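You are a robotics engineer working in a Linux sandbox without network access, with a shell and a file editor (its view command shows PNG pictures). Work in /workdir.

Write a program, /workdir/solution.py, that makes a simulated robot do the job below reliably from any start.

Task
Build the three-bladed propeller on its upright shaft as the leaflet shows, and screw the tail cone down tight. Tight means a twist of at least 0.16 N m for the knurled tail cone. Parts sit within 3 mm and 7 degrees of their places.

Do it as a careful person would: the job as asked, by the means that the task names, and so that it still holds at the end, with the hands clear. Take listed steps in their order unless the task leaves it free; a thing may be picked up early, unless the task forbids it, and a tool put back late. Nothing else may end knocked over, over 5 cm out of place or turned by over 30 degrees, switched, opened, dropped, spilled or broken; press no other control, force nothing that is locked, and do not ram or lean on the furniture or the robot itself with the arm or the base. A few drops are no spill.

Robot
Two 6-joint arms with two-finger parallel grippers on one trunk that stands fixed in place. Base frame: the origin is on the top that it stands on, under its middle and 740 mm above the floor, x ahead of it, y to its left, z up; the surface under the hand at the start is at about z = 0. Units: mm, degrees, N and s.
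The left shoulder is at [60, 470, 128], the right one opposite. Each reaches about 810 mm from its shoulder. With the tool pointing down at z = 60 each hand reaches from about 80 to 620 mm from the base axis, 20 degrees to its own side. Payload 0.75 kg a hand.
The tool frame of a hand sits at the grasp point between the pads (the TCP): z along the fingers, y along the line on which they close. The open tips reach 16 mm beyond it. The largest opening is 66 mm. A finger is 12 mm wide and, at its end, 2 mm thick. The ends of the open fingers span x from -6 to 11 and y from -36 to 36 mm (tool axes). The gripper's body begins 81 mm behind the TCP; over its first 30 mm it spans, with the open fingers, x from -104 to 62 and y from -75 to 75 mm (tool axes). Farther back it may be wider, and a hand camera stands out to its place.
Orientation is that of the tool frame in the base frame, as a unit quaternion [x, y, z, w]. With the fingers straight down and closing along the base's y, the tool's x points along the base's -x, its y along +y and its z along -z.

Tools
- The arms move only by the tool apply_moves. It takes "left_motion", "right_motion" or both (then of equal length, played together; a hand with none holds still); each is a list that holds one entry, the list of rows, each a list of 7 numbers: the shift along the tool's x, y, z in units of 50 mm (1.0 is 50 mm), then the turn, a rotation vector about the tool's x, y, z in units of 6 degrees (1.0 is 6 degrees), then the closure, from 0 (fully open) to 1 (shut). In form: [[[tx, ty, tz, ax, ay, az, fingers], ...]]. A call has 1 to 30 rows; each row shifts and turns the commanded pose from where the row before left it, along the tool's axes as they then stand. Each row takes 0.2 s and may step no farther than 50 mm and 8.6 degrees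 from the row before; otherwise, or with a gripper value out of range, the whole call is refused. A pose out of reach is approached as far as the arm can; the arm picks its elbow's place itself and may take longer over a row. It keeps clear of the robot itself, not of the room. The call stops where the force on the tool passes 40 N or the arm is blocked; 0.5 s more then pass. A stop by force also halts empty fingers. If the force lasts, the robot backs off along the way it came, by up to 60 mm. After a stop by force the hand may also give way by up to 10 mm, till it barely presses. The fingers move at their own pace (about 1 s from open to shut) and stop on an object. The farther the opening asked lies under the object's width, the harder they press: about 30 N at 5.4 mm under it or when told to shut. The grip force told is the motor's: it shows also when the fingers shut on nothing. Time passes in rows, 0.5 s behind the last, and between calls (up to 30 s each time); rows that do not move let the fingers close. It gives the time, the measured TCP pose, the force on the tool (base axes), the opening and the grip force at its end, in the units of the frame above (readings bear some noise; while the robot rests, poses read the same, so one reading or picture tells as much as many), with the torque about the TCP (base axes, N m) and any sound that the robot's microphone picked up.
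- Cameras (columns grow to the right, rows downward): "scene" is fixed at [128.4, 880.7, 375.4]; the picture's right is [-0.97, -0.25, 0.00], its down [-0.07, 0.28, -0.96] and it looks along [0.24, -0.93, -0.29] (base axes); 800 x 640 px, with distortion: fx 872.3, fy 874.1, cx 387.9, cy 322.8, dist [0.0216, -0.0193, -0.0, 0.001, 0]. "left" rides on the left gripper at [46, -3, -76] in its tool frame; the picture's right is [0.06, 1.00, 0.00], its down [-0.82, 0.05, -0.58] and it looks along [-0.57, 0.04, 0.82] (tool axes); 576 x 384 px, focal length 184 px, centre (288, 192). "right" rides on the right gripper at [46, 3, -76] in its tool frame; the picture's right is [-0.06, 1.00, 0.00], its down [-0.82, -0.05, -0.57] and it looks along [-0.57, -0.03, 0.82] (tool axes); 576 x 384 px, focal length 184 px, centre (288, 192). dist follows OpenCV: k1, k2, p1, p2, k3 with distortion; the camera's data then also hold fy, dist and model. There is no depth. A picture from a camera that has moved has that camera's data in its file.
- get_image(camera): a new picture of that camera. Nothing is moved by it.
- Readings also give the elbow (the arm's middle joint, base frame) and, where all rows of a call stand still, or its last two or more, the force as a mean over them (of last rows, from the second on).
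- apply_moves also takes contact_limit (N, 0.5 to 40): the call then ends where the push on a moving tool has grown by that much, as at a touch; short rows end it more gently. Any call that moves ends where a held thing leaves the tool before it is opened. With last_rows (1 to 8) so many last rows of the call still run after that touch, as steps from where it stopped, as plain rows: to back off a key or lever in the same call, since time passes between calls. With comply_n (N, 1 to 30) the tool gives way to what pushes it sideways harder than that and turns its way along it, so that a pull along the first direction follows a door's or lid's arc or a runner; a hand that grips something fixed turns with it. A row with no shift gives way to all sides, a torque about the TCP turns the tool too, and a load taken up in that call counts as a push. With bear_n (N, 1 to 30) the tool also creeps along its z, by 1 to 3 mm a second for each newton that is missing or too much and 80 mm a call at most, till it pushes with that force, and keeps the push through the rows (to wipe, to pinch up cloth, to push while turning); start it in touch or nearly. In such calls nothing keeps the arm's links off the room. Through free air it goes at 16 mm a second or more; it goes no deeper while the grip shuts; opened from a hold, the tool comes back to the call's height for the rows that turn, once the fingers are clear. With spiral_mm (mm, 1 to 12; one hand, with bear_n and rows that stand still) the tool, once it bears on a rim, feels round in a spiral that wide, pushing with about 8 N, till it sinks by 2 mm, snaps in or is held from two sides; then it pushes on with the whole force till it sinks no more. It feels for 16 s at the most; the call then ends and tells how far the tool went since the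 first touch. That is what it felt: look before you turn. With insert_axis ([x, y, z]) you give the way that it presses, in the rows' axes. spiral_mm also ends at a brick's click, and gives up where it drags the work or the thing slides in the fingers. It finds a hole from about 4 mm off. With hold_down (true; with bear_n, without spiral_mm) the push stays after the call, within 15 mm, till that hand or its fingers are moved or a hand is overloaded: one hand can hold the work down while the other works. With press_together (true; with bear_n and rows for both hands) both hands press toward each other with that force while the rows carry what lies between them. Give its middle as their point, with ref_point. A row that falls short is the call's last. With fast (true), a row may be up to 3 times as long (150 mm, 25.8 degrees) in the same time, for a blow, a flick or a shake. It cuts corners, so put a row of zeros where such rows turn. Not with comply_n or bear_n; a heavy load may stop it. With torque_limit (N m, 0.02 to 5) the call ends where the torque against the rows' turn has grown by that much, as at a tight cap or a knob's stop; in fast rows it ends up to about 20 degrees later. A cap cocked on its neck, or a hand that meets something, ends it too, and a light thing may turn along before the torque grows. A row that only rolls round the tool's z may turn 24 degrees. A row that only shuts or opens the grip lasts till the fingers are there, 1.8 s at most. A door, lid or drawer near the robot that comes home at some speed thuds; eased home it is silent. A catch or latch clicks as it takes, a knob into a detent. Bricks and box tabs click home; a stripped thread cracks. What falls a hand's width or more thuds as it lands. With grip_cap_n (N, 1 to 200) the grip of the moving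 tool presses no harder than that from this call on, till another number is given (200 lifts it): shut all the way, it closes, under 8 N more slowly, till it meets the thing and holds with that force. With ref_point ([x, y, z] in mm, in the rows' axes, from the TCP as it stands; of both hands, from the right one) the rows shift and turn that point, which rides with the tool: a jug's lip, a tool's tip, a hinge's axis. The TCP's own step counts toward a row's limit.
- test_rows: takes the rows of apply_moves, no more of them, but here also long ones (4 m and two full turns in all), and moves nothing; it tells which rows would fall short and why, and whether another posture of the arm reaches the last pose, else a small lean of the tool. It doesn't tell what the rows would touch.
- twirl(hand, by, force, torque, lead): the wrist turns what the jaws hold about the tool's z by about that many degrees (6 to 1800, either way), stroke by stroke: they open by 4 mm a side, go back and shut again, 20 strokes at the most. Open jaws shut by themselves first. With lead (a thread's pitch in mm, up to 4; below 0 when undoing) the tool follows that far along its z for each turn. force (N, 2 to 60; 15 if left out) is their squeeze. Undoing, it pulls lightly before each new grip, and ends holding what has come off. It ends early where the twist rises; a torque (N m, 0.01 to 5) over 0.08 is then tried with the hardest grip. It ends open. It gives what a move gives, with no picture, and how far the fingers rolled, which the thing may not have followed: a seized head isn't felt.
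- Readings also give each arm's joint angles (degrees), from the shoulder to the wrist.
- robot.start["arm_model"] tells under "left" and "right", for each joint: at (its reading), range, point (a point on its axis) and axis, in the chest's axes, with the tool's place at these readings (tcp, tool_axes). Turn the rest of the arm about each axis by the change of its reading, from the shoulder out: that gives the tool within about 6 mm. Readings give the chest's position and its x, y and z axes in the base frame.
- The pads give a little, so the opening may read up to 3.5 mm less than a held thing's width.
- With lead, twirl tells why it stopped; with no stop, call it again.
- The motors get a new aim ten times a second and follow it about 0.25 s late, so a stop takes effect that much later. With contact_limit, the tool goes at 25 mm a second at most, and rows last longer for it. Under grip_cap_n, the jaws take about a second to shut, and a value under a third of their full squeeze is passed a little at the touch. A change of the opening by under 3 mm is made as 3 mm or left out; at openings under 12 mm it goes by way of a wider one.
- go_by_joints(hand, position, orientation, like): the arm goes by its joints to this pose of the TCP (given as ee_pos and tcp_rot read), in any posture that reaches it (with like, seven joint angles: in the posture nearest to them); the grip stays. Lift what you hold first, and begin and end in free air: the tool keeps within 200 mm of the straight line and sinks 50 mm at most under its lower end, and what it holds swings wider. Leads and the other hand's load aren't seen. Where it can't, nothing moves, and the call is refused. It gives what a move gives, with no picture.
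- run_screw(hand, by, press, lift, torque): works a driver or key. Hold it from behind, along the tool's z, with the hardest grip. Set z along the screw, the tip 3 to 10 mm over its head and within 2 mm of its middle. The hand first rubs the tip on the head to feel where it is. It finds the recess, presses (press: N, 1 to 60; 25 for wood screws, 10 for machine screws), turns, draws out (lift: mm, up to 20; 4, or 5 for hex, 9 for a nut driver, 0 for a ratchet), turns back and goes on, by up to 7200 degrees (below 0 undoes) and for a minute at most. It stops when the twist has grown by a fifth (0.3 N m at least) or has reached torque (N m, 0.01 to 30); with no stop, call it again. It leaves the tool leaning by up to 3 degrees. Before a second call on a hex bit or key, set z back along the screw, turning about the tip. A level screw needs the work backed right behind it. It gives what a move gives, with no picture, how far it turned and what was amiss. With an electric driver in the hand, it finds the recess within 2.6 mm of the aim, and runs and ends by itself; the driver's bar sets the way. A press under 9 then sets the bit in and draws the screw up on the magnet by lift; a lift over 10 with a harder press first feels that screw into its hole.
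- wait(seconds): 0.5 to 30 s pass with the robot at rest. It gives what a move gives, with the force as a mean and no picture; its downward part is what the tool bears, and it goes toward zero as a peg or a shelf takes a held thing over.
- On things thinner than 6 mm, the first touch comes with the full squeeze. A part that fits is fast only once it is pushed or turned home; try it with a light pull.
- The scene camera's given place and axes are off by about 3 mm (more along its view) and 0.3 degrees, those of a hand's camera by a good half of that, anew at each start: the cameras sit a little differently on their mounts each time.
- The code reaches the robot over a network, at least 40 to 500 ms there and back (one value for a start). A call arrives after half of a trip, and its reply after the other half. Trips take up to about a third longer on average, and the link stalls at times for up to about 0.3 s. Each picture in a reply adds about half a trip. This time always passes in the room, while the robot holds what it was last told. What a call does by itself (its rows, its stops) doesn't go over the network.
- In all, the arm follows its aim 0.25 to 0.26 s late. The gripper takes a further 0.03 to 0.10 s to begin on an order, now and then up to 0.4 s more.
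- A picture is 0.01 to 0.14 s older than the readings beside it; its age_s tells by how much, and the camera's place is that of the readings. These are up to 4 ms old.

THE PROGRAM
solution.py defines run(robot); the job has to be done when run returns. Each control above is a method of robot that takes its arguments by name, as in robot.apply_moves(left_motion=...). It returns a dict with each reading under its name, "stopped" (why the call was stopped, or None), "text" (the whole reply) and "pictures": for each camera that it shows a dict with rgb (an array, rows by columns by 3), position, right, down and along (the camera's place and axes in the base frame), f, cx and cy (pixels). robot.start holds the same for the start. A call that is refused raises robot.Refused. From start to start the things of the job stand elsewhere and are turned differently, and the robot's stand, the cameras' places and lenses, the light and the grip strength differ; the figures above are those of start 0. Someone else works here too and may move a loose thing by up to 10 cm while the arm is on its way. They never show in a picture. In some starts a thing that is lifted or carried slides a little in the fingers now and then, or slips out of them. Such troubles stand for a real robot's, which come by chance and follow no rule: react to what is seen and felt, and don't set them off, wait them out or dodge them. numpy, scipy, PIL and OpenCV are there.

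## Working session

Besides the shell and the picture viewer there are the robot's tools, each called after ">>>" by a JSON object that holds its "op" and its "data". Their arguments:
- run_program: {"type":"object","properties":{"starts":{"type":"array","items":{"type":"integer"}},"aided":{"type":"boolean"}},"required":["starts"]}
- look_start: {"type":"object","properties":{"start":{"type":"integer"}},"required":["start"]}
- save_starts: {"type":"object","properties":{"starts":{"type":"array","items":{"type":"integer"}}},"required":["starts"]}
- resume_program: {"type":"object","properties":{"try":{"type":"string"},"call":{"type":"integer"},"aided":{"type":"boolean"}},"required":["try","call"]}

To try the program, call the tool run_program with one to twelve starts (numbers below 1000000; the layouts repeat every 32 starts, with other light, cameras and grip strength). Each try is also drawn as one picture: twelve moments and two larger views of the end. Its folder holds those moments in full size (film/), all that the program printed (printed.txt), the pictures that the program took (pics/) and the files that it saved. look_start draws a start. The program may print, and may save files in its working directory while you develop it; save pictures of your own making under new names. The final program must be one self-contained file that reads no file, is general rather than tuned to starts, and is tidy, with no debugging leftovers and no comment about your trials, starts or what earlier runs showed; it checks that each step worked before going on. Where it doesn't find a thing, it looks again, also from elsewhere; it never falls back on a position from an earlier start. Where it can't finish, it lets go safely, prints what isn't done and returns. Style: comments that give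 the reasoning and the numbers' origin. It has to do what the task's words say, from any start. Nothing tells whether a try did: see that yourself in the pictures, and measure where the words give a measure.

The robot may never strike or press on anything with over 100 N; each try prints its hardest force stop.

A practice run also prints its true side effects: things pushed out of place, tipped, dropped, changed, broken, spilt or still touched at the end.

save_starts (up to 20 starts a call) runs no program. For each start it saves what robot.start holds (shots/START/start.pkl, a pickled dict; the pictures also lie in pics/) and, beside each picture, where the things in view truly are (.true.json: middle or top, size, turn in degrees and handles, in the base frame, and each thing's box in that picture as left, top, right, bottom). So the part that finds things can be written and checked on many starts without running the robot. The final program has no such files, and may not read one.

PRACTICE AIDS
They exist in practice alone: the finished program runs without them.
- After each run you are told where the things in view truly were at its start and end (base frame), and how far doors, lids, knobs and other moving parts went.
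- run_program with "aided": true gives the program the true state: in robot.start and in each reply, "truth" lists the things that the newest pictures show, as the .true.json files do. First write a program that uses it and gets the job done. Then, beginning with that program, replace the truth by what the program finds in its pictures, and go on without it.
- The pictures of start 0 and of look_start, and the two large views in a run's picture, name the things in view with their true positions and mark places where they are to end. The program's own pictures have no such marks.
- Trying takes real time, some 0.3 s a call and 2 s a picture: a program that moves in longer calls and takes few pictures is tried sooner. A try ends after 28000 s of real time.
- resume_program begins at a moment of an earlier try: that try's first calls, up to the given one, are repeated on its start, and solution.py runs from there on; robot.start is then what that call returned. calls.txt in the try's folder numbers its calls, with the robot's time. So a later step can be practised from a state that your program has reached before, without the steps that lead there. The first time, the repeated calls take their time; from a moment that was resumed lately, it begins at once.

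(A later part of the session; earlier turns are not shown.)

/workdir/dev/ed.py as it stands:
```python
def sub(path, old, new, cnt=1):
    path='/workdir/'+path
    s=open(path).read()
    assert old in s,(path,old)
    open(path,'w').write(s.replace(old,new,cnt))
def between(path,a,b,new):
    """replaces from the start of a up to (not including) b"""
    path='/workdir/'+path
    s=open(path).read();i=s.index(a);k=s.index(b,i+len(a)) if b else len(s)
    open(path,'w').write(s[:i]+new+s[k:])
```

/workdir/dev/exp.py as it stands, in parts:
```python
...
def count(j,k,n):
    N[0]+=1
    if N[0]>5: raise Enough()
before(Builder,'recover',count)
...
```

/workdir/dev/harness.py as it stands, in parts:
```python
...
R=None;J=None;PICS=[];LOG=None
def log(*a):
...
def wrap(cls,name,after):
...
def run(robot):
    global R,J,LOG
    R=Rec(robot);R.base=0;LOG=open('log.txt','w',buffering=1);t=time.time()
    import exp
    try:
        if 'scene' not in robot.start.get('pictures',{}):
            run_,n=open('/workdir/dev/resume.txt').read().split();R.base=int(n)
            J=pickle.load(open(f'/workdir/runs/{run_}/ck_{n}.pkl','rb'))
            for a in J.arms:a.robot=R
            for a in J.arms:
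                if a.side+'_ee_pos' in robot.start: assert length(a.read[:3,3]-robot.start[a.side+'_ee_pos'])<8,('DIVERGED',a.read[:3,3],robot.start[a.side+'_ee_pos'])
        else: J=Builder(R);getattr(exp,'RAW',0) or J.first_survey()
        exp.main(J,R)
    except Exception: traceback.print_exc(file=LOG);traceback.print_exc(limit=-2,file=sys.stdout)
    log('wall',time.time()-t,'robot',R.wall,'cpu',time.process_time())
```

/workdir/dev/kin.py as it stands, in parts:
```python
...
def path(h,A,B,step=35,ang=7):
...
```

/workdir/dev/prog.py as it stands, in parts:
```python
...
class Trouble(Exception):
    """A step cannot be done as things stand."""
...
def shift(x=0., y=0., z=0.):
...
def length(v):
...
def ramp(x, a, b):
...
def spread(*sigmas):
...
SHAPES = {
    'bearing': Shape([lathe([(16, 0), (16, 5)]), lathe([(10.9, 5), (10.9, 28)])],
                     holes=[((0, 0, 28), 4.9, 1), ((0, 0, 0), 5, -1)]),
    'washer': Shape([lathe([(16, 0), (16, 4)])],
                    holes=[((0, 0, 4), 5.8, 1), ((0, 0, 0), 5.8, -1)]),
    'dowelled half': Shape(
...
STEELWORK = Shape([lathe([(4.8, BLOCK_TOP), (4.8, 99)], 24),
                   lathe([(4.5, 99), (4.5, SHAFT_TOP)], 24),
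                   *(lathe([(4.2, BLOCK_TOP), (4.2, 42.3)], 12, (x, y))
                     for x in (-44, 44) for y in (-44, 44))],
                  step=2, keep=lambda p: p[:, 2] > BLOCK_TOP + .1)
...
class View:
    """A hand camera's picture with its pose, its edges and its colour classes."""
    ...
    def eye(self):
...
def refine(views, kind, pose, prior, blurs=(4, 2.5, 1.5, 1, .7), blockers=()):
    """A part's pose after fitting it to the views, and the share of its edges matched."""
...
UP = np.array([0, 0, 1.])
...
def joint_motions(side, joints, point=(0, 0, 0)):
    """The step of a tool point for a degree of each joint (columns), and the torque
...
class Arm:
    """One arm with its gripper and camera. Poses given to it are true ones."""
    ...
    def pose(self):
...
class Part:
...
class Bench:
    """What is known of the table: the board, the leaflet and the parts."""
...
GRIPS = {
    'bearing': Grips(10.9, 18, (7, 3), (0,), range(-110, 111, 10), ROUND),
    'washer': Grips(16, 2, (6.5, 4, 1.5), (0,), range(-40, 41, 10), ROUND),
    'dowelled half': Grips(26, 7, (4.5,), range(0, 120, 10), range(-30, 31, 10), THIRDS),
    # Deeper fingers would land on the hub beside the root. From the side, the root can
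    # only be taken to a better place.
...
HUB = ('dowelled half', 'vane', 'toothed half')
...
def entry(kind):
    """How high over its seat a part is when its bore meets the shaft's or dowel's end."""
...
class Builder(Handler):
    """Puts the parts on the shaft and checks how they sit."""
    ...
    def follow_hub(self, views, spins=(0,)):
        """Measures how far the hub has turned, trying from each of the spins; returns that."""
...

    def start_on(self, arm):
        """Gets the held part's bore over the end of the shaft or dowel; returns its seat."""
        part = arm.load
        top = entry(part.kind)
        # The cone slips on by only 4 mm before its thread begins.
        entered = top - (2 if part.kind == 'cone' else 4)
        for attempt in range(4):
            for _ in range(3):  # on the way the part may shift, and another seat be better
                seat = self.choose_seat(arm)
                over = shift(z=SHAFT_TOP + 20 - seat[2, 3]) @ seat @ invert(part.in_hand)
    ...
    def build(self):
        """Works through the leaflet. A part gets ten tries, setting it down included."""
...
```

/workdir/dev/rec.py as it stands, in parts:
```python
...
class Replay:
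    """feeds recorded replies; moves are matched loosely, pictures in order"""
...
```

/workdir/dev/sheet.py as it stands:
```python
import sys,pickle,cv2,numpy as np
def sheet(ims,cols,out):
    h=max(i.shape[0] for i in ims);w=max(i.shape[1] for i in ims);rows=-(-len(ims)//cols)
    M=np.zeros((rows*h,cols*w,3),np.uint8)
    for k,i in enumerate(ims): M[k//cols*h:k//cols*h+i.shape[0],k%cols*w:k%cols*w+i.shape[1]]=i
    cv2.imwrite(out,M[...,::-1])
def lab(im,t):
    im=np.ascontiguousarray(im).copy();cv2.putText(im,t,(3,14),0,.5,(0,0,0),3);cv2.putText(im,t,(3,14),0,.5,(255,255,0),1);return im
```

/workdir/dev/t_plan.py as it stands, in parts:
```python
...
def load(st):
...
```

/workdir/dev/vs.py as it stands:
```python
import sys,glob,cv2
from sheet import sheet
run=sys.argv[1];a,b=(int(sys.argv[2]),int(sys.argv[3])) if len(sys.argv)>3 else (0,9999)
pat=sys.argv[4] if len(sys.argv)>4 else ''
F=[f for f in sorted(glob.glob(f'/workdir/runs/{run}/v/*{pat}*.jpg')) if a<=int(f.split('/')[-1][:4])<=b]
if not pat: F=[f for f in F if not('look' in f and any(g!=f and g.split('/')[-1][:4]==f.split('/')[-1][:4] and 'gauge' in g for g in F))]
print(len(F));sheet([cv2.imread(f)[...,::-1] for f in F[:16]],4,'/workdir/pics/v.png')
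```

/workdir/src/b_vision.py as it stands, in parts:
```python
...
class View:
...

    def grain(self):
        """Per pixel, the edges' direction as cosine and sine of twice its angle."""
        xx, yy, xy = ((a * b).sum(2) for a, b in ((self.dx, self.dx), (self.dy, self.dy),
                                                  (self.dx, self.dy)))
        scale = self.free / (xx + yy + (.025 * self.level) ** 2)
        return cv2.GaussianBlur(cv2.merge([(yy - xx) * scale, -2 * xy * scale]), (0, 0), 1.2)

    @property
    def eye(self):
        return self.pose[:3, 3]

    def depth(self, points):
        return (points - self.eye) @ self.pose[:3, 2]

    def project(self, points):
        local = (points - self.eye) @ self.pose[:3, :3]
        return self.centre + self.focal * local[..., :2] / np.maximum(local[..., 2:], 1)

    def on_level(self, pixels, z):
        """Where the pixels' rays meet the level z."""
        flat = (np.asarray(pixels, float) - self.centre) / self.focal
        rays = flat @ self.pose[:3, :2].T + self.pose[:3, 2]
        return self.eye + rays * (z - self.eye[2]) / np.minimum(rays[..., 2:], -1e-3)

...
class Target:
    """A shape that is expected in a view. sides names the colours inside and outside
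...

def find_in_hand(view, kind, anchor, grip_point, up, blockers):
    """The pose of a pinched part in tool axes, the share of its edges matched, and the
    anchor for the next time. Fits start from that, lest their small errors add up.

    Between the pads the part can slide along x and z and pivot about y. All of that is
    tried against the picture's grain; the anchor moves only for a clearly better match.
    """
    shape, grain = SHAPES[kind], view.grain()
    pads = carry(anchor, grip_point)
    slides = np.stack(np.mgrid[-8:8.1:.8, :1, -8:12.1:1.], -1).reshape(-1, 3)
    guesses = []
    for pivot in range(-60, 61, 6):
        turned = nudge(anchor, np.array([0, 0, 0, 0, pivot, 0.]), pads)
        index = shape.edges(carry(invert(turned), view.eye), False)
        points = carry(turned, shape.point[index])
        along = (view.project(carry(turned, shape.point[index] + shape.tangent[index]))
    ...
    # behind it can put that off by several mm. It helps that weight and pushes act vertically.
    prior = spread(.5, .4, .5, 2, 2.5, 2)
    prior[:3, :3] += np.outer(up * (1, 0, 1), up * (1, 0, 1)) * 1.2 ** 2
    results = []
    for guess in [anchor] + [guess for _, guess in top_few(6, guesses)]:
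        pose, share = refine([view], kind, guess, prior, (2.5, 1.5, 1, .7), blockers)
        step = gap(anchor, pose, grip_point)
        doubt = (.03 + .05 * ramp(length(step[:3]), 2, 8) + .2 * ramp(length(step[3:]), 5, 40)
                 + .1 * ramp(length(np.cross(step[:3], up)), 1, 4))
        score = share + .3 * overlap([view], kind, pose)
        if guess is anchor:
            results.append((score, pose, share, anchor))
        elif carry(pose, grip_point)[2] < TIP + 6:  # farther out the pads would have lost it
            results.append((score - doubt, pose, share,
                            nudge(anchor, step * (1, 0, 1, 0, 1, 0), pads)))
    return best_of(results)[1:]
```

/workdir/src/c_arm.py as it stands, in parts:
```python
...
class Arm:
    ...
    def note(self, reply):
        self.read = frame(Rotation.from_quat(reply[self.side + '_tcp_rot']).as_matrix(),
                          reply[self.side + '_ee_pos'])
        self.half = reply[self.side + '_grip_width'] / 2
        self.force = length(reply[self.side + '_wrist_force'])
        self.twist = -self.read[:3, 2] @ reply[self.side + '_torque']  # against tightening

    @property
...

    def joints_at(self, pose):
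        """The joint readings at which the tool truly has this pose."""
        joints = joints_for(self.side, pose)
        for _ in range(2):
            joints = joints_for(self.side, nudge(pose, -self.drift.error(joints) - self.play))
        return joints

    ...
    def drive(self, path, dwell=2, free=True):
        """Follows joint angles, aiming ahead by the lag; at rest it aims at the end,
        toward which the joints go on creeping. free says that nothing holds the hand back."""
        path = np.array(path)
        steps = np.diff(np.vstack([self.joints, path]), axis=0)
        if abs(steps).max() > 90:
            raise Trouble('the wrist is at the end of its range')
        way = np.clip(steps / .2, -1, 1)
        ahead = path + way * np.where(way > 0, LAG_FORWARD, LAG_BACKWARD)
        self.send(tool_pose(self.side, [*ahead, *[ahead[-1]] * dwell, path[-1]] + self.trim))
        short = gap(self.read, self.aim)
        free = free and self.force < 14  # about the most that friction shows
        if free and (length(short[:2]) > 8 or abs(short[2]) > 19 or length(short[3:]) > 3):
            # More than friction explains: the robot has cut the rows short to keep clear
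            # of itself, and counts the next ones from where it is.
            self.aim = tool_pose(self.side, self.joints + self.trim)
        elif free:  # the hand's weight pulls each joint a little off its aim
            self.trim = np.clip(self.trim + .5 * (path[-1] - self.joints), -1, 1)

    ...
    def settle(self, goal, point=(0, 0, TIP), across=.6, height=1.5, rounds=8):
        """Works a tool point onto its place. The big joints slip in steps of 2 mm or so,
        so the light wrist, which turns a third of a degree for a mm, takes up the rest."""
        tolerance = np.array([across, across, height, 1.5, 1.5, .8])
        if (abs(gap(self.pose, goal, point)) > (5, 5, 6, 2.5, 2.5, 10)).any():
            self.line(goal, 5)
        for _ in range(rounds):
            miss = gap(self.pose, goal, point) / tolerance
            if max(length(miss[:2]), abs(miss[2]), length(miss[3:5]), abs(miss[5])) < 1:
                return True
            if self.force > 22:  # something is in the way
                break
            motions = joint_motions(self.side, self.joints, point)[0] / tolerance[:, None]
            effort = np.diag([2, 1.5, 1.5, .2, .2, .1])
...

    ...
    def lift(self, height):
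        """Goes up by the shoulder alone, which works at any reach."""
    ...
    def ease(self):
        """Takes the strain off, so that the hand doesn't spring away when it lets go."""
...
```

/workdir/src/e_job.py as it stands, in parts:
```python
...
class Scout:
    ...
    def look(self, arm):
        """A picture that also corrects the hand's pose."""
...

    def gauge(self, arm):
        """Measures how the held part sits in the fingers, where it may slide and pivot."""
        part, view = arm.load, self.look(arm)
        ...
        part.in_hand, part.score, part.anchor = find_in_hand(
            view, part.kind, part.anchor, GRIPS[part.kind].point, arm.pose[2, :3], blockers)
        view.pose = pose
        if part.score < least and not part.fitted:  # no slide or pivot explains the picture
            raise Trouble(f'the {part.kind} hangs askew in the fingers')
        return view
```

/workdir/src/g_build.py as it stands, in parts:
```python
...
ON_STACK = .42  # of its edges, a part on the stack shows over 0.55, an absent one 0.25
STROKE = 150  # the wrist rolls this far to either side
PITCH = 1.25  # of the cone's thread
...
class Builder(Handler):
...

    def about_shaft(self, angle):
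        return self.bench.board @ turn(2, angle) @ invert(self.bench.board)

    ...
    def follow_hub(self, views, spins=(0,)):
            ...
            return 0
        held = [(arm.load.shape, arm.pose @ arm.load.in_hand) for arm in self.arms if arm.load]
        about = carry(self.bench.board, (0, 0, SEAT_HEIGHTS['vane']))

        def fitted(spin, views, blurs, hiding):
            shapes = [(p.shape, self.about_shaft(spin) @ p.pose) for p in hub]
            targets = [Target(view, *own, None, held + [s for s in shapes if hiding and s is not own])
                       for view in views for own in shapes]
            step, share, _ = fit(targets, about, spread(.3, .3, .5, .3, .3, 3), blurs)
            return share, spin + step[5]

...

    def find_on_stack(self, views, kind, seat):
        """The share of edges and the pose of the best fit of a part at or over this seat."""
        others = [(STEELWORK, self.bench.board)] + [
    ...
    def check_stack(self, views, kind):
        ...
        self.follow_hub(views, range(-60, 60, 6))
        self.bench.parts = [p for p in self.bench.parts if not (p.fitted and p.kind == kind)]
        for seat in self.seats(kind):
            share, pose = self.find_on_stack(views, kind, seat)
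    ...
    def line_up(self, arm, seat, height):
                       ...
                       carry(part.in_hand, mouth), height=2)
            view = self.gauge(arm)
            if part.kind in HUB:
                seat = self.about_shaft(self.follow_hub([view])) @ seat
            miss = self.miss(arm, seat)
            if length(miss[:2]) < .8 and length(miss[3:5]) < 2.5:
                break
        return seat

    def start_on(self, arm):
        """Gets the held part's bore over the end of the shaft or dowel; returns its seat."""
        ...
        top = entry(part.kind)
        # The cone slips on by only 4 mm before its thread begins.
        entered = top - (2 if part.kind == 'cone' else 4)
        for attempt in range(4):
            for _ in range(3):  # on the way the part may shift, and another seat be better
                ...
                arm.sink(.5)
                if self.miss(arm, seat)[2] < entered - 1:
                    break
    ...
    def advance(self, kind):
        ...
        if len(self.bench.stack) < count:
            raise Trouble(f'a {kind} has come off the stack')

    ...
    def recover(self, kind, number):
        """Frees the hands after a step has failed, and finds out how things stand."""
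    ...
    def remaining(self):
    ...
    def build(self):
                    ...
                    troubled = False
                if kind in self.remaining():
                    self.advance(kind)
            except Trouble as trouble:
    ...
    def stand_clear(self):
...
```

```bash
cd /workdir && cat dev/t_gather.py; cat build.sh; diff -rq src bak/c6b; sed -n 1,110p src/a_geom.py
```

```text
# replays runs with the code they ran with, and stores every find_in_hand call
import sys,pickle,glob,io,contextlib
import prog,rec
from prog import *
def one(run):
    out=[];R=rec.Replay(run);f0=prog.find_in_hand
    def f(view,kind,anchor,gp,up,blockers):
        r=f0(view,kind,anchor,gp,up,blockers);arm=[a for a in j.arms if a.load][0]
        out.append(dict(n=R.n,kind=kind,anchor=anchor,blocker=blockers[0][1],png=cv2.imencode('.png',view.raw)[1],f=view.focal,c=view.centre+.5,pose=view.pose,gain=arm.gain,free=np.packbits(view.free),side=arm.side,hold=hold[0],tool=arm.pose,res=r))
        return r
    prog.find_in_hand=f;hold=[0];t0=Handler.take_hold
    def th(arm,part): hold[0]+=1;t0(arm,part)
    Handler.take_hold=staticmethod(th)
    n=min(int(f.split('_')[-1][:-4]) for f in glob.glob(f'/workdir/runs/{run}/ck_*.pkl'))
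    j=pickle.load(open(f'/workdir/runs/{run}/ck_{n}.pkl','rb'));R.n=n
    for a in j.arms:a.robot=R
    try: j.build()
    except rec.End: pass
    pickle.dump(out,open(f'/workdir/runs/{run}/gauges.pkl','wb'));prog.find_in_hand=f0;Handler.take_hold=staticmethod(t0)
    return run,len(out),R.n,len(R.L)
if __name__=='__main__':
    from multiprocessing import Pool
    with Pool(2) as p:
        for o in p.imap(one,sorted(f.split('/')[-1] for r in sys.argv[1:] for f in glob.glob(f'/workdir/runs/{r}_start*'))): print(o,flush=True)
#!/bin/bash
# build.sh dev|final
cd /workdir; cat src/*.py > dev/prog.py
if [ "$1" = final ]; then cp dev/prog.py solution.py; else cat > solution.py <<'F'
import sys
sys.path.insert(0,'/workdir/dev')
from harness import run
F
fi
Files src/e_job.py and bak/c6b/e_job.py differ
"""Builds the three-bladed propeller on its shaft and screws the tail cone down.

The leaflet's order is: bearing (flange down), washer, dowelled hub half, three vanes,
toothed hub half (teeth between the roots), tail cone.

The arms read their pose some degrees wrong and stick in their joints, while the bores
leave only tenths of a millimetre. So everything is measured in the hand cameras by
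fitting the outlines of known shapes: the board and block tell where the hand truly is,
and a part's outline tells how it lies, how it sits in the fingers and whether it is home.

Poses are 4 x 4 matrices; lengths are in mm and angles in degrees unless noted.
"""
import functools
import itertools

import cv2
import numpy as np
from scipy.spatial import ConvexHull, KDTree
from scipy.spatial.transform import Rotation

DEG = np.pi / 180


class Trouble(Exception):
    """A step cannot be done as things stand."""


# ---------------------------------------------------------------------------- geometry

def turn(axis, angle):
    """Turn about x, y or z (0, 1, 2); an array of angles gives a stack of poses."""
    angle = np.asarray(angle, float) * DEG
    T = np.tile(np.eye(4), angle.shape + (1, 1))
    i, j = (axis + 1) % 3, (axis + 2) % 3
    T[..., i, i] = T[..., j, j] = np.cos(angle)
    T[..., j, i] = np.sin(angle)
    T[..., i, j] = -np.sin(angle)
    return T


def shift(x=0., y=0., z=0.):
    T = np.eye(4)
    T[:3, 3] = x, y, z
    return T


def frame(R, p):
    T = shift(*p)
    T[:3, :3] = R
    return T


def invert(T):
    return frame(T[:3, :3].T, -T[:3, :3].T @ T[:3, 3])


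def carry(T, points):
    """The points as the pose T (or each of a stack of poses) places them."""
    points = np.asarray(points, float)
    if T.ndim == 2:
        return points @ T[:3, :3].T + T[:3, 3]
    return points @ T[..., :3, :3].swapaxes(-1, -2) + T[..., None, :3, 3]


def rotvec(R):
    return Rotation.from_matrix(R).as_rotvec() / DEG


def nudge(T, step, about=None):
    """T after a step: a shift and a rotation vector, in base axes, about a point (its own
    origin if none is given). A stack of poses takes a stack of steps."""
    about = T[..., :3, 3] if about is None else about
    R = Rotation.from_rotvec(step[..., 3:].reshape(-1, 3) * DEG).as_matrix()
    R = R.reshape(step.shape[:-1] + (3, 3))
    moved = T.copy()
    moved[..., :3, 3] -= about
    moved[..., :3, :] = R @ moved[..., :3, :]
    moved[..., :3, 3] += about + step[..., :3]
    return moved


def gap(A, B, point=(0, 0, 0)):
    """The step that takes pose A to pose B, at a point given in their own axes."""
    return np.r_[carry(B, point) - carry(A, point), rotvec(B[:3, :3] @ A[:3, :3].T)]


def length(v):
    return np.linalg.norm(v, axis=-1)


def angle_between(a, b):
    return np.arccos(np.clip((a * b).sum(-1) / length(a) / length(b), -1, 1)) / DEG


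def ramp(x, a, b):
    return np.clip((x - a) / (b - a), 0, 1)


def best_of(results):
    """Of tuples that begin with a score, the one with the highest."""
    return max(results, key=lambda result: result[0])


def top_few(count, results):
    return sorted(results, key=lambda result: -result[0])[:count]


def spread(*sigmas):
    return np.diag(np.square(np.array(sigmas, float)))
```

```bash
cd /workdir && cp -r src bak/c7a && cat > dev/t_gather2.py <<'EOF'
# replays runs with the code they ran with, and stores every follow_hub / check_stack call
import sys,pickle,glob,io,contextlib,copy
import prog,rec
from prog import *
def packv(v): return dict(png=cv2.imencode('.png',v.raw)[1],f=v.focal,c=v.centre+.5,pose=v.pose,gain=v.gain,free=np.packbits(v.free))
def unpackv(d):
    v=View(dict(rgb=cv2.imdecode(d['png'],1),f=d['f'],cx=d['c'][0],cy=d['c'][1]),d['pose'],d['gain']);v.free=np.unpackbits(d['free'])[:v.free.size].reshape(v.free.shape);return v
def one(run):
    out=[];R=rec.Replay(run);f0,c0,v0=Builder.follow_hub,Builder.check_stack,Arm.view
    def state(j): return dict(n=R.n,board=j.bench.board,heading=j.heading,stack=[(p.kind,p.pose,p.home) for p in j.bench.stack if p.in_hand is None],held=[(a.load.kind,a.pose@a.load.in_hand) for a in j.arms if a.load])
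    def f(j,views,spins=(0,)):
        r=f0(j,views,spins)
        if any(a.load for a in j.arms) and any(p.kind in HUB for p in j.bench.stack): out.append(dict(state(j),what='hub',views=[packv(v) for v in views]))
        return r
    def c(j,views,kind):
        c0(j,views,kind);out.append(dict(state(j),what='stack',kind=kind,views=[packv(v) for v in views]))
    def v(a,p):
        r=v0(a,p);r.gain=a.gain;return r
    Builder.follow_hub,Builder.check_stack,Arm.view=f,c,v
    n=min(int(f.split('_')[-1][:-4]) for f in glob.glob(f'/workdir/runs/{run}/ck_*.pkl'))
    j=pickle.load(open(f'/workdir/runs/{run}/ck_{n}.pkl','rb'));R.n=n
    for a in j.arms:a.robot=R
    try:
        with contextlib.redirect_stdout(io.StringIO()): j.build()
    except (rec.End,Trouble): pass
    pickle.dump(out,open(f'/workdir/runs/{run}/hubs.pkl','wb'));Builder.follow_hub,Builder.check_stack,Arm.view=f0,c0,v0
    return run,len(out),R.n,len(R.L)
if __name__=='__main__':
    from multiprocessing import Pool
    cv2.setNumThreads(1)
    with Pool(2) as p:
        for o in p.imap(one,sorted(f.split('/')[-1] for r in sys.argv[1:] for f in glob.glob(f'/workdir/runs/{r}_start*'))): print(o,flush=True)
EOF
./build.sh dev; export OMP_NUM_THREADS=1 OPENBLAS_NUM_THREADS=1; cd dev; time python t_gather2.py 029; python - <<'EOF'
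import pickle,numpy as np
from prog import *
rows=pickle.load(open('/tmp/fric.pkl','rb'))
for name,sel in (('free',[r for r in rows if r[3]>150]),('all',rows)):
    p=[]
    for r in sel:
        d=joint_motions(r[2],r[6])[0][:3,1];p.append(-r[7]@d/length(d))
    print(name,np.percentile(p,[0,1,50,90,99,99.9,100]).round(1),(np.array(p)>9).mean())
EOF
```

```text
('029_start32', 21, 700, 704)
('029_start33', 49, 768, 769)
('029_start34', 16, 565, 570)
('029_start36', 29, 563, 568)
('029_start39', 20, 540, 544)
('029_start44', 26, 719, 724)
('029_start56', 20, 577, 581)
('029_start58', 23, 576, 581)
('029_start59', 39, 794, 798)
('029_start61', 17, 710, 715)
('029_start62', 23, 659, 663)
('029_start63', 17, 490, 495)
free [-9.5 -6.8  0.   3.2  4.7  5.5  6.2] 0.0
all [-13.3  -6.6   0.1   3.8  10.8  18.2  22.1] 0.017386179460733755
real	6m51.683s
user	13m13.761s
sys	0m1.903s
```

```bash
cd /workdir && export OMP_NUM_THREADS=1; awk -F'[][ ]' '$2>=262 && $2<=300' runs/029_start32/log.txt | cut -c1-160; python dev/vs.py 029_start32 262 290 "*"
```

```text
[265 379s] gauge 0.63 [ 4.1 -0.  15.1] [ 0.6  0.2 -0.4]
[265 379s] hub -0.2 -> -87.4
[265 379s] miss [ 0.2  0.8 16.7 -0.9 -0.5  0.3]
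[273 421s] settle False [-0.6  0.6  2.   0.4 -0.1  0.2]
[274 421s] gauge 0.56 [ 4.1 -0.  15.1] [ 0.2  0.2 -0.1]
[274 421s] hub 0.1 -> -87.3
[274 421s] miss [ 0.8  0.5 15.5  0.   0.3 -0.3]
[275 423s] miss [ 1.5  0.1 15.3  0.2  0.2 -0.2]
[276 424s] miss [ 1.6 -0.2 12.4 -0.2  0.2 -0.3]
[277 425s] miss [ 0.5 -0.4  8.1 -0.6  0.4 -0.3]
[278 426s] miss [ 0.6 -0.7  2.6 -1.3  0.6 -0.5]
[279 426s] TROUBLE the vane hangs askew in the fingers
[279 426s] RECOVER vane 0
[279 426s] CHECKPOINT 279 recover
[282 432s] PUT ASIDE
[295 432s] hub -1.4 -> -88.7
[295 432s] on_stack vane 0.70 [ 0.7 -0.   0.3  4.3 -0.8 -1.3]
[295 432s] on_stack vane 0.13 [ 1.3 -1.5  7.6  1.6  1.4  3.6]
[295 432s] on_stack vane 0.18 [ 0.3 -1.9  1.  -0.7  0.9 -2.5]
[295 432s] stack [('vane', True)]
5
```

View /workdir/pics/v.png

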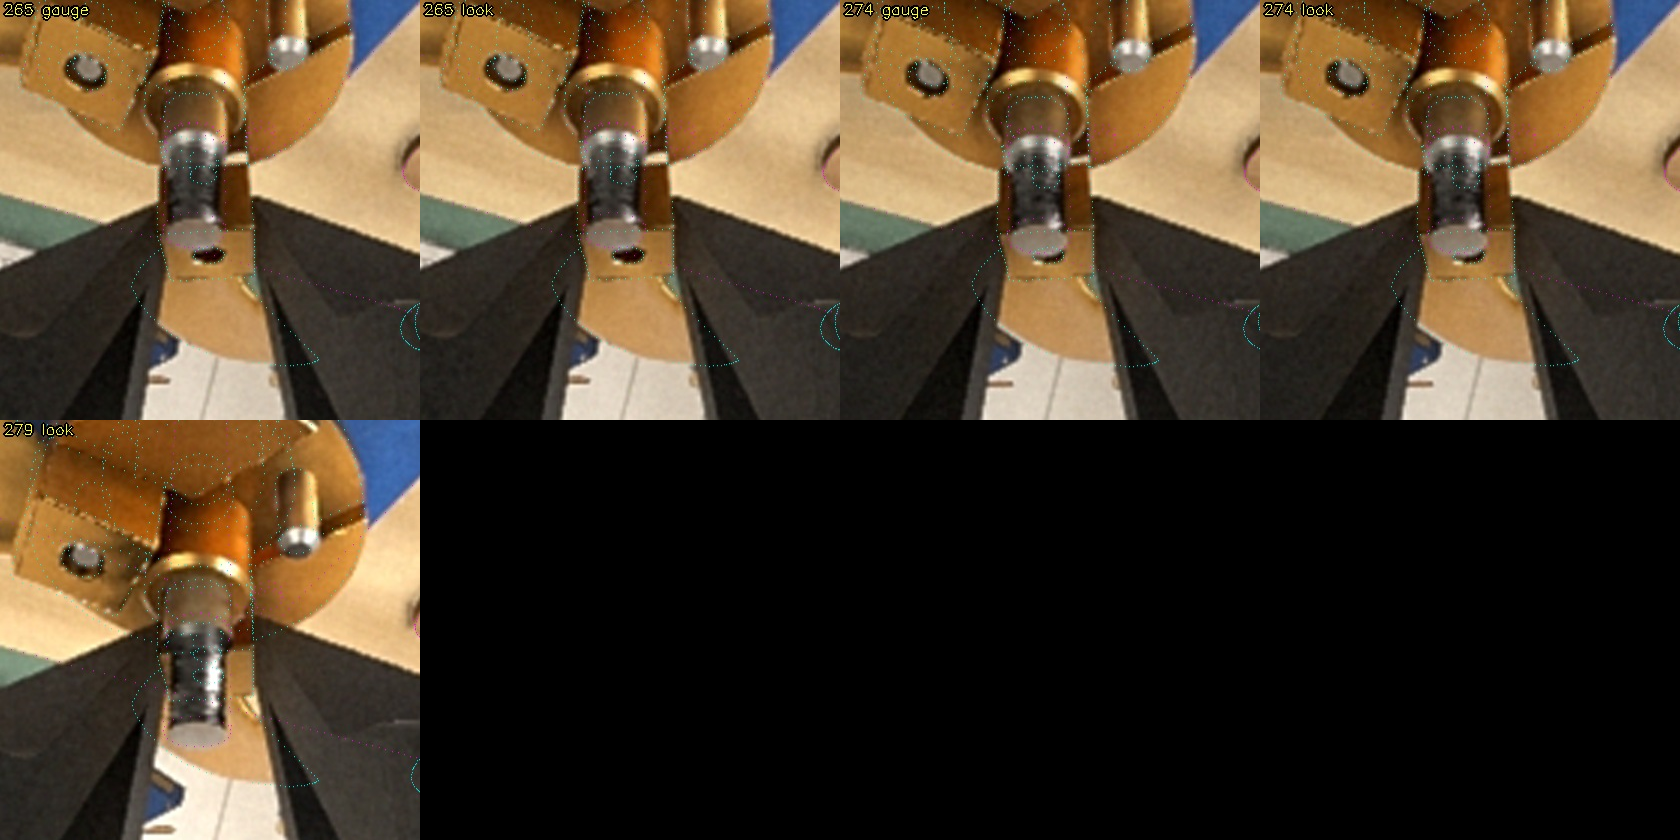

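```bash
cd /workdir/dev && export OMP_NUM_THREADS=1 OPENBLAS_NUM_THREADS=1 && cat > t_entry.py <<'EOF'
import re,glob,numpy as np,sys
from prog import *
np.set_printoptions(precision=1,suppress=True,linewidth=200)
vec=lambda l:np.array(re.findall(r'-?\d+\.\d*',l.split('miss')[1]),float)
ok=[]
for f in sorted(f for r in sys.argv[1:] for f in glob.glob(f'/workdir/runs/{r}_*/log.txt')):
    L=[l for l in open(f) if 'locate' not in l and 'stray' not in l];on=False
    for i,l in enumerate(L):
        if 'CHECKPOINT' in l:kind=' '.join(l.split()[4:]);on=False
        if 'start_on' in l:on=True
        if on and '] gauge' in l and (' miss' in L[i-1] or 'STOP' in L[i-1]) and ' miss' in L[i+1] and 'hub' not in L[i-2] and ' miss' in L[i-2]:
            a=vec(L[i-1]) if ' miss' in L[i-1] else vec(L[i-2]);b=vec(L[i+1]);top=entry(kind);ent=top-(2 if kind=='cone' else 4)
            if b[2]<ent and length(b[:2])<2.2: on=False;ok.append((length(b[:2]),b[2]-a[2],length(b[3:5])))
            else: print(f.split('/')[-2],l.split()[0],kind,'below top: %.1f -> %.1f'%(top-a[2],top-b[2]),'xy %.1f -> %.1f'%(length(a[:2]),length(b[:2])),'tilt %.1f'%length(b[3:5]))
print(len(ok),np.percentile(ok,[0,1,50,90,99,100],axis=0))
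EOF
python t_entry.py 027 028 029
cat > t_lower.py <<'EOF'
import pickle,glob,sys
from prog import *
from t_gather2 import unpackv
cv2.setNumThreads(1)
def shares(d):
    views=[unpackv(v) for v in d['views']];out=[]
    for i,(kind,pose,home) in enumerate(d['stack']):
        if kind not in HUB and d['what']=='hub':continue
        others=[(STEELWORK,d['board'])]+[(SHAPES[k],p) for j,(k,p,_) in enumerate(d['stack']) if j!=i]+[(SHAPES[k],p) for k,p in d['held']]
        out.append((kind,refine(views,kind,pose,spread(.4,.4,.5,1,1,1),(2,1.3,1,.7),others)[1]))
    return out
def one(f):
    return [(f.split('/')[-2],d['n'],d['what'],d.get('kind') or d['held'][0][0],shares(d)) for d in pickle.load(open(f,'rb'))]
if __name__=='__main__':
    from multiprocessing import Pool
    res=sum(Pool(2).map(one,sorted(glob.glob('/workdir/runs/029_*/hubs.pkl'))),[])
    S={}
    for run,n,what,kind,sh in res:
        gone=run=='029_start33' and n>278
        for k,s in sh:S.setdefault((what,kind,k,gone),[]).append((round(s,2),run[-2:],n))
    for key in sorted(S):
        v=sorted(S[key]);print(key,len(v),'min',v[:3],'med',v[len(v)//2][0],'max',v[-1][0])
EOF
time python t_lower.py
```

```text
027_start10 [225 vane below top: 6.1 -> 16.9 xy 1.5 -> 4.4 tilt 9.5
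027_start28 [185 vane below top: 3.7 -> 3.7 xy 1.2 -> 1.9 tilt 0.4
027_start28 [201 vane below top: 16.4 -> 15.7 xy 2.8 -> 2.3 tilt 0.9
027_start9 [107 washer below top: 5.5 -> 8.9 xy 0.6 -> 2.6 tilt 12.2
028_start13 [296 vane below top: -0.8 -> -0.8 xy 1.6 -> 1.7 tilt 0.7
028_start14 [157 dowelled half below top: -2.0 -> -1.4 xy 4.0 -> 4.7 tilt 4.2
028_start14 [397 vane below top: -2.9 -> -4.2 xy 4.4 -> 3.9 tilt 4.3
028_start17 [283 vane below top: -1.8 -> -2.6 xy 3.8 -> 5.2 tilt 5.6
029_start33 [277 vane below top: 7.2 -> 13.8 xy 1.4 -> 3.9 tilt 5.5
029_start33 [429 vane below top: 9.0 -> 9.0 xy 0.9 -> 2.3 tilt 1.2
029_start33 [456 vane below top: 8.7 -> 8.8 xy 1.1 -> 2.7 tilt 1.0
029_start33 [478 vane below top: 8.5 -> 8.1 xy 2.5 -> 3.6 tilt 2.1
029_start33 [581 vane below top: 5.6 -> 5.4 xy 2.2 -> 2.3 tilt 1.1
029_start36 [320 vane below top: -1.3 -> -1.0 xy 2.3 -> 3.0 tilt 0.6
029_start58 [287 vane below top: -1.2 -> -1.8 xy 2.1 -> 3.4 tilt 3.3
029_start59 [252 vane below top: -0.7 -> -2.1 xy 2.2 -> 3.3 tilt 3.0
029_start59 [433 vane below top: -1.2 -> -5.9 xy 0.7 -> 4.1 tilt 6.2
029_start59 [524 toothed half below top: 0.4 -> 0.9 xy 0.2 -> 1.9 tilt 0.8
256 [[ 0.  -1.8  0. ]
 [ 0.1 -0.9  0.1]
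 [ 0.8 -0.1  1.4]
 [ 1.5  0.4  2.3]
 [ 2.   1.2  3.1]
 [ 2.1  2.2  3.4]]
('hub', 'toothed half', 'dowelled half', False) 58 min [(0.0, '39', 353), (0.0, '39', 355), (0.0, '39', 370)] med 0.69 max 0.91
('hub', 'toothed half', 'vane', False) 174 min [(0.0, '34', 332), (0.0, '36', 387), (0.0, '36', 394)] med 0.74 max 0.86
('hub', 'vane', 'dowelled half', False) 111 min [(np.float64(0.5), '59', 244), (np.float64(0.51), '59', 243), (np.float64(0.51), '59', 245)] med 0.64 max 0.78
('hub', 'vane', 'dowelled half', True) 28 min [(np.float64(0.05), '33', 575), (np.float64(0.06), '33', 577), (np.float64(0.06), '33', 664)] med 0.1 max 0.15
('hub', 'vane', 'vane', False) 116 min [(np.float64(0.0), '39', 218), (np.float64(0.15), '61', 301), (np.float64(0.19), '44', 283)] med 0.67 max 0.8
('hub', 'vane', 'vane', True) 2 min [(np.float64(0.05), '33', 286), (np.float64(0.08), '33', 288)] med 0.08 max 0.08
('stack', 'bearing', 'bearing', False) 12 min [(np.float64(0.66), '59', 113), (np.float64(0.68), '34', 88), (np.float64(0.7), '58', 67)] med 0.73 max 0.81
('stack', 'cone', 'bearing', False) 7 min [(np.float64(0.54), '61', 545), (np.float64(0.6), '59', 631), (np.float64(0.67), '32', 538)] med 0.68 max 0.71
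('stack', 'cone', 'dowelled half', False) 7 min [(np.float64(0.38), '59', 631), (np.float64(0.42), '61', 545), (np.float64(0.45), '62', 427)] med 0.49 max 0.6
('stack', 'cone', 'toothed half', False) 7 min [(np.float64(0.6), '44', 536), (np.float64(0.6), '59', 631), (np.float64(0.61), '61', 545)] med 0.62 max 0.67
('stack', 'cone', 'vane', False) 21 min [(np.float64(0.67), '59', 631), (np.float64(0.68), '44', 536), (np.float64(0.69), '59', 631)] med 0.74 max 0.8
('stack', 'cone', 'washer', False) 7 min [(0.0, '32', 538), (0.0, '44', 536), (0.0, '59', 631)] med 0.0 max 0.0
('stack', 'dowelled half', 'bearing', False) 12 min [(np.float64(0.61), '61', 191), (np.float64(0.63), '44', 167), (np.float64(0.65), '32', 170)] med 0.71 max 0.83
('stack', 'dowelled half', 'dowelled half', False) 12 min [(np.float64(0.52), '34', 175), (np.float64(0.52), '61', 191), (np.float64(0.57), '44', 167)] med 0.62 max 0.68
('stack', 'dowelled half', 'washer', False) 12 min [(0.0, '32', 170), (0.0, '33', 190), (0.0, '34', 175)] med 0.0 max 0.89
('stack', 'toothed half', 'bearing', False) 12 min [(np.float64(0.43), '59', 573), (np.float64(0.44), '56', 387), (np.float64(0.47), '62', 371)] med 0.62 max 0.78
('stack', 'toothed half', 'dowelled half', False) 12 min [(np.float64(0.42), '34', 354), (np.float64(0.43), '56', 387), (np.float64(0.43), '63', 330)] med 0.48 max 0.6
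('stack', 'toothed half', 'toothed half', False) 11 min [(np.float64(0.52), '61', 424), (np.float64(0.55), '34', 354), (np.float64(0.57), '63', 330)] med 0.61 max 0.71
('stack', 'toothed half', 'vane', False) 36 min [(np.float64(0.63), '61', 424), (np.float64(0.66), '34', 354), (np.float64(0.67), '59', 573)] med 0.75 max 0.84
('stack', 'toothed half', 'washer', False) 12 min [(0.0, '32', 454), (0.0, '34', 354), (0.0, '36', 416)] med 0.0 max 0.0
('stack', 'vane', 'bearing', False) 39 min [(np.float64(0.29), '58', 246), (np.float64(0.42), '56', 281), (np.float64(0.42), '59', 469)] med 0.65 max 0.79
('stack', 'vane', 'bearing', True) 9 min [(np.float64(0.62), '33', 357), (np.float64(0.62), '33', 765), (np.float64(0.63), '33', 306)] med 0.71 max 0.79
('stack', 'vane', 'dowelled half', False) 39 min [(np.float64(0.48), '61', 366), (np.float64(0.51), '56', 239), (np.float64(0.53), '32', 295)] med 0.58 max 0.68
('stack', 'vane', 'dowelled half', True) 9 min [(np.float64(0.08), '33', 603), (np.float64(0.08), '33', 691), (np.float64(0.08), '33', 765)] med 0.11 max 0.11
('stack', 'vane', 'vane', False) 72 min [(np.float64(0.5), '61', 227), (np.float64(0.51), '59', 391), (np.float64(0.53), '59', 285)] med 0.67 max 0.77
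('stack', 'vane', 'washer', False) 39 min [(0.0, '32', 230), (0.0, '32', 362), (0.0, '32', 410)] med 0.0 max 0.85
('stack', 'vane', 'washer', True) 9 min [(0.0, '33', 518), (0.0, '33', 526), (0.0, '33', 603)] med 0.0 max 0.89
('stack', 'washer', 'bearing', False) 12 min [(np.float64(0.64), '34', 140), (np.float64(0.64), '36', 132), (np.float64(0.64), '58', 114)] med 0.74 max 0.8
('stack', 'washer', 'washer', False) 12 min [(np.float64(0.73), '34', 140), (np.float64(0.73), '44', 115), (np.float64(0.73), '61', 136)] med 0.79 max 0.87
real	0m13.299s
user	0m23.778s
sys	0m0.419s
```

```bash
cd /workdir && cat > /tmp/e1.py <<'EOF'
import sys;sys.path.insert(0,'/workdir/dev')
from ed import *
A,V,J,G='src/c_arm.py','src/b_vision.py','src/e_job.py','src/g_build.py'
sub(A,"""        self.force = length(reply[self.side + '_wrist_force'])
        self.twist = -self.read[:3, 2] @ reply[self.side + '_torque']  # against tightening
""","""        self.force = np.array(reply[self.side + '_wrist_force'])
        self.twist = -self.read[:3, 2] @ reply[self.side + '_torque']  # against tightening
""")
sub(A,"""    def joints_at(self, pose):
""","""    @property
    def resting(self):
        \"\"\"Whether something bears the hand. Friction reads as up to 30 N along the arm's
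        reach, but as only 6 N along the way that the shoulder lowers it.\"\"\"
        down = joint_motions(self.side, self.joints)[0][:3, 1]
        return -self.force @ down / length(down) > 9

    def joints_at(self, pose):
""")
sub(A,"free = free and self.force < 14  # about the most that friction shows","free = free and length(self.force) < 14  # more may be a touch")
sub(A,"""            if self.force > 22:  # something is in the way
                break
""","""            if self.resting and miss[2] < 0:
                break
""")
sub(V,"def find_in_hand(view, kind, anchor, grip_point, up, blockers):","def find_in_hand(view, kind, anchor, grip_point, up, pressed, blockers):")
sub(V,"""    tried against the picture's grain; the anchor moves only for a clearly better match.
""","""    tried against the picture's grain; the anchor moves only for a clearly better match.
    A part that has just been pressed down on something can only have slid up.
""")
sub(V,"""                 + .1 * ramp(length(np.cross(step[:3], up)), 1, 4))
""","""                 + .1 * ramp(length(np.cross(step[:3], up)), 1, 4)
                 + .5 * pressed * ramp(step[:3] @ up, -1, -3))
""")
sub(J,"""    def gauge(self, arm):
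""","""    def gauge(self, arm, pressed=False):
""")
sub(J,"""            view, part.kind, part.anchor, GRIPS[part.kind].point, arm.pose[2, :3], blockers)
        view.pose = pose
        if part.score < least and not part.fitted:  # no slide or pivot explains the picture
""","""            view, part.kind, part.anchor, GRIPS[part.kind].point, arm.pose[2, :3], pressed,
            blockers)
        view.pose = pose
        # No slide or pivot explains the picture, and it isn't that the shaft hides the part.
        if part.score < least and not (pressed or part.fitted):
""")
sub(G,"""STROKE = 150""","""STILL_THERE = .27  # one that later parts half hide still shows 0.38, an empty place 0.15
STROKE = 150""")
sub(G,"""    def find_on_stack(self, views, kind, seat):
""","""    def in_place(self, views, part):
        \"\"\"Whether a part of the stack still shows where it was.\"\"\"
        others = [(STEELWORK, self.bench.board)] + self.loads + [
            (p.shape, p.pose) for p in self.bench.stack if p is not part]
        return refine(views, part.kind, part.pose, spread(.4, .4, .5, 1, 1, 1),
                      (2, 1.3, 1, .7), others)[1] > STILL_THERE

    def find_on_stack(self, views, kind, seat):
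""")
sub(G,"""        held = [(arm.load.shape, arm.pose @ arm.load.in_hand) for arm in self.arms if arm.load]
""","")
sub(G,"""            targets = [Target(view, *own, None, held + [s for s in shapes if hiding and s is not own])
                       for view in views for own in shapes]
""","""            targets = [Target(view, *own, None,
                              self.loads + [s for s in shapes if hiding and s is not own])
                       for view in views for own in shapes]
""")
sub(G,"""    def about_shaft(self, angle):
""","""    @property
    def loads(self):
        return [(arm.load.shape, arm.pose @ arm.load.in_hand) for arm in self.arms if arm.load]

    def about_shaft(self, angle):
""")
sub(G,"""        self.bench.parts = [p for p in self.bench.parts if not (p.fitted and p.kind == kind)]
""","""        gone = [p for p in self.bench.stack
                if p.kind == kind or p.kind in HUB and not self.in_place(views, p)]
        self.bench.parts = [p for p in self.bench.parts if p not in gone]
""")
sub(G,"""            if length(miss[:2]) < .8 and length(miss[3:5]) < 2.5:
                break
""","""            if length(miss[:2]) < .8 and length(miss[3:5]) < 2.5:
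                break
            if arm.resting:
                height = miss[2] + 3
""")
sub(G,"""        # The cone slips on by only 4 mm before its thread begins.
        entered = top - (2 if part.kind == 'cone' else 4)
""","""        # On the rim a part reads up to 1 mm low; the cone slips on by only 4 mm.
        entered = top - (2 if part.kind == 'cone' else 3)
""")
sub(G,"if self.miss(arm, seat)[2] < entered - 1:","if self.miss(arm, seat)[2] < top - (3 if part.kind == 'cone' else 5):")
sub(G,"""            self.gauge(arm)
            miss = self.miss(arm, seat)
            if miss[2] < entered and length(miss[:2]) < 2.2:
                part.fitted, part.pose = True, seat
                return seat
            arm.ease()
            arm.lift(max(top + 12 - miss[2], 8))
""","""            self.gauge(arm, pressed=True)
            miss = self.miss(arm, seat)
            part.fitted = miss[2] < entered and length(miss[:2]) < 4.5
            if not part.fitted:
                arm.ease()
                arm.lift(max(top + 12 - miss[2], 8))
                # A vane that is on its dowel after all can jam there and lift the hub.
                part.fitted = part.kind == 'vane' and not any(
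                    self.in_place([self.look(arm)], p) for p in self.bench.stack
                    if p.kind == 'dowelled half')
            if part.fitted:
                part.pose = seat
                return seat
""")
sub(G,"""        self.gauge(arm)
        return self.miss(arm, seat)[2] < height + 3
""","""        self.gauge(arm, pressed=True)
        return self.miss(arm, seat)[2] < height + 3
""")
sub(G,"""                if kind in self.remaining():
""","""                if self.remaining()[:1] == [kind]:
""")
sub(G,"raise Trouble(f'a {kind} has come off the stack')","raise Trouble('a part has come off the stack')")
EOF
python /tmp/e1.py && grep -n "force" src/*.py dev/harness.py | grep -v "^src/b_vision" ; grep -n "gauge" dev/harness.py
```

```text
src/c_arm.py:149:        self.force = np.array(reply[self.side + '_wrist_force'])
src/c_arm.py:165:        return -self.force @ down / length(down) > 9
src/c_arm.py:231:        free = free and length(self.force) < 14  # more may be a touch
dev/harness.py:67:wrap(Arm,'roll',lambda r,arm,to,*a,**k:k and log('roll',r,f'{arm.joints[5]:.1f} twist {arm.twist:.3f} F',R.last[arm.side+'_wrist_force']))
dev/harness.py:69:wrap(Arm,'grip',lambda r,arm,half:half==0 and log('grip',arm.side,half,'->',arm.half,R.last[arm.side+'_grasp_force']))
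39:wrap(Scout,'gauge',lambda v,j,arm:(log('gauge',f'{arm.load.score:.2f}',arm.load.in_hand[:3,3].round(1),rotvec((arm.load.in_hand@invert(getattr(arm.load,'first',arm.load.in_hand)))[:3,:3]).round(1)),shot(v,'gauge'),arm.load.__dict__.setdefault('first',arm.load.in_hand)))
```

```bash
cd /workdir && cat > /tmp/e2.py <<'EOF'
import sys;sys.path.insert(0,'/workdir/dev')
from ed import *
G='src/g_build.py'
sub(G,"""                # A vane that is on its dowel after all can jam there and lift the hub.
                part.fitted = part.kind == 'vane' and not any(
                    self.in_place([self.look(arm)], p) for p in self.bench.stack
                    if p.kind == 'dowelled half')
""","""                part.fitted = part.kind == 'vane' and self.hub_came_along(arm)
""")
sub(G,"""    def start_on(self, arm):
""","""    def hub_came_along(self, arm):
        \"\"\"A lifted vane that was on its dowel after all can jam there and lift the hub.\"\"\"
        views = [self.look(arm)]
        self.follow_hub(views, range(-18, 19, 6))
        return not all(self.in_place(views, p) for p in self.bench.stack
                       if p.kind == 'dowelled half')

    def start_on(self, arm):
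""")
sub('dev/harness.py',"wrap(Scout,'gauge',lambda v,j,arm:","wrap(Builder,'in_place',lambda r,j,vs,p:r or log('NOT IN PLACE',p.kind))\nwrap(Scout,'gauge',lambda v,j,arm,**k:")
EOF
python /tmp/e2.py; ./build.sh dev; cd dev; export OMP_NUM_THREADS=1 OPENBLAS_NUM_THREADS=1; cat > t_lift.py <<'EOF'
import pickle,glob,sys,types
from prog import *
import prog
from t_gather2 import unpackv
cv2.setNumThreads(1)
def one(f):
    out=[]
    for d in pickle.load(open(f,'rb'))[::2]:
        if d['what']!='hub' or d['held'][0][0]!='vane' or '33' in f and d['n']>278:continue
        views=[unpackv(v) for v in d['views']];row=[]
        for dz,spin in ((0,0),(0,15),(6,0),(10,0),(16,0)):
            j=Builder.__new__(Builder);j.bench=Bench();j.bench.board=d['board'];j.heading=0
            k,p=d['held'][0];j.arms=[types.SimpleNamespace(load=types.SimpleNamespace(shape=SHAPES[k],in_hand=np.eye(4)),pose=p)]
            for k,p,h in d['stack']:
                q=Part(k,shift(z=-dz*(k in HUB))@j.about_shaft(spin)@p);q.fitted=True;j.bench.parts.append(q)
            j.follow_hub(views,range(-18,19,6));r0=prog.refine;S=[]
            prog.refine=lambda *a:(S.append(r0(*a)),S[-1])[1]
            j.in_place(views,[p for p in j.bench.stack if p.kind=='dowelled half'][0]);prog.refine=r0;row.append(S[0][1])
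        out.append(row)
    return out
if __name__=='__main__':
    from multiprocessing import Pool
    res=np.array(sum(Pool(2).map(one,sorted(glob.glob('/workdir/runs/029_*/hubs.pkl'))),[]))
    print(len(res));print(np.percentile(res,[0,10,50,90,100],axis=0).round(2))
EOF
time python t_lift.py
```

```text
54
[[0.5  0.51 0.31 0.21 0.04]
 [0.54 0.55 0.44 0.26 0.12]
 [0.64 0.64 0.52 0.47 0.37]
 [0.7  0.73 0.63 0.59 0.54]
 [0.8  0.79 0.67 0.63 0.6 ]]
real	0m22.313s
user	0m39.961s
sys	0m0.237s
```

```bash
cd /workdir && cat > /tmp/e3.py <<'EOF'
import sys;sys.path.insert(0,'/workdir/dev')
from ed import *
G='src/g_build.py'
between(G,"    def hub_came_along(self, arm):","    def start_on(self, arm):","")
EOF
cat dev/ed.py; python /tmp/e3.py; grep -n "def start_on" -A42 src/g_build.py
```

```text
def sub(path, old, new, cnt=1):
    path='/workdir/'+path
    s=open(path).read()
    assert old in s,(path,old)
    open(path,'w').write(s.replace(old,new,cnt))
def between(path,a,b,new):
    """replaces from the start of a up to (not including) b"""
    path='/workdir/'+path
    s=open(path).read();i=s.index(a);k=s.index(b,i+len(a)) if b else len(s)
    open(path,'w').write(s[:i]+new+s[k:])
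160:    def start_on(self, arm):
161-        """Gets the held part's bore over the end of the shaft or dowel; returns its seat."""
162-        part = arm.load
163-        top = entry(part.kind)
164-        # On the rim a part reads up to 1 mm low; the cone slips on by only 4 mm.
165-        entered = top - (2 if part.kind == 'cone' else 3)
166-        for attempt in range(4):
167-            for _ in range(3):  # on the way the part may shift, and another seat be better
168-                seat = self.choose_seat(arm)
169-                over = shift(z=SHAFT_TOP + 20 - seat[2, 3]) @ seat @ invert(part.in_hand)
170-                step = gap(arm.pose, over)
171-                if length(step[:2]) < 12 and length(step[3:]) < 20:
172-                    break
173-                self.rise(arm)
174-                self.go(arm, over)
175-                self.gauge(arm)
176-            arm.line(shift(z=top + 8) @ seat @ invert(part.in_hand), 5)
177-            seat = self.line_up(arm, seat, top + 5.5)
178-            for _ in range(6):
179-                arm.sink(.5)
180-                if self.miss(arm, seat)[2] < top - (3 if part.kind == 'cone' else 5):
181-                    break
182-            if attempt and self.miss(arm, seat)[2] > entered:
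183-                arm.feel_for_hole()
184-            self.gauge(arm, pressed=True)
185-            miss = self.miss(arm, seat)
186-            part.fitted = miss[2] < entered and length(miss[:2]) < 4.5
187-            if not part.fitted:
188-                arm.ease()
189-                arm.lift(max(top + 12 - miss[2], 8))
190-                part.fitted = part.kind == 'vane' and self.hub_came_along(arm)
191-            if part.fitted:
192-                part.pose = seat
193-                return seat
194-        raise Trouble(f'the {part.kind} does not go on')
195-
196-    def lower(self, arm, seat, height):
197-        """Aims the held part 4 mm under this height over its seat, which is as hard as it
198-        can be pushed without sliding in the fingers. Returns whether it got there."""
199-        arm.line(shift(z=height - 4) @ seat @ invert(arm.load.in_hand), 3, free=False)
200-        for _ in range(2):
201-            if self.miss(arm, seat)[2] > height + 2:
202-                arm.wiggle()
```

```bash
cd /workdir && cat > /tmp/e4.py <<'EOF'
import sys;sys.path.insert(0,'/workdir/dev')
from ed import *
G='src/g_build.py'
between(G,"            part.fitted = miss[2] < entered","        raise Trouble(f'the {part.kind} does not go on')","""            if miss[2] < entered and length(miss[:2]) < 4.5:
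                part.fitted, part.pose = True, seat
                return seat
            arm.ease()
            arm.lift(max(top + 12 - miss[2], 8))
""")
sub(G,"""        entered = top - (2 if part.kind == 'cone' else 3)
""","""        entered, well_in = (top - 2, top - 3) if part.kind == 'cone' else (top - 3, top - 5)
""")
sub(G,"< top - (3 if part.kind == 'cone' else 5):","< well_in:")
EOF
python /tmp/e4.py; ./build.sh dev; echo "029_start33 290" > dev/resume.txt; sed -i 's/if N\[0\]>5/if N[0]>7/' dev/exp.py; cat >> dev/exp.py <<'EOF'
def main(j,R):
    try:
        if os.path.exists('/workdir/dev/recover_first') and R.base: j.recover(j.remaining()[0],0)
        j.build();print('BUILT')
    except Trouble as t: print('GIVEN UP',t,j.remaining())
    except Enough: print('ENOUGH')
    j.stand_clear()
EOF
touch dev/recover_first; python - <<'EOF'
import re
s=open('/workdir/dev/harness.py').read()
s=s.replace("for a in J.arms:a.robot=R\n","for a in J.arms:\n                a.robot=R\n                if np.ndim(a.force)==0:a.force=np.zeros(3)\n")
open('/workdir/dev/harness.py','w').write(s)
EOF
```

```text
(no output)
```

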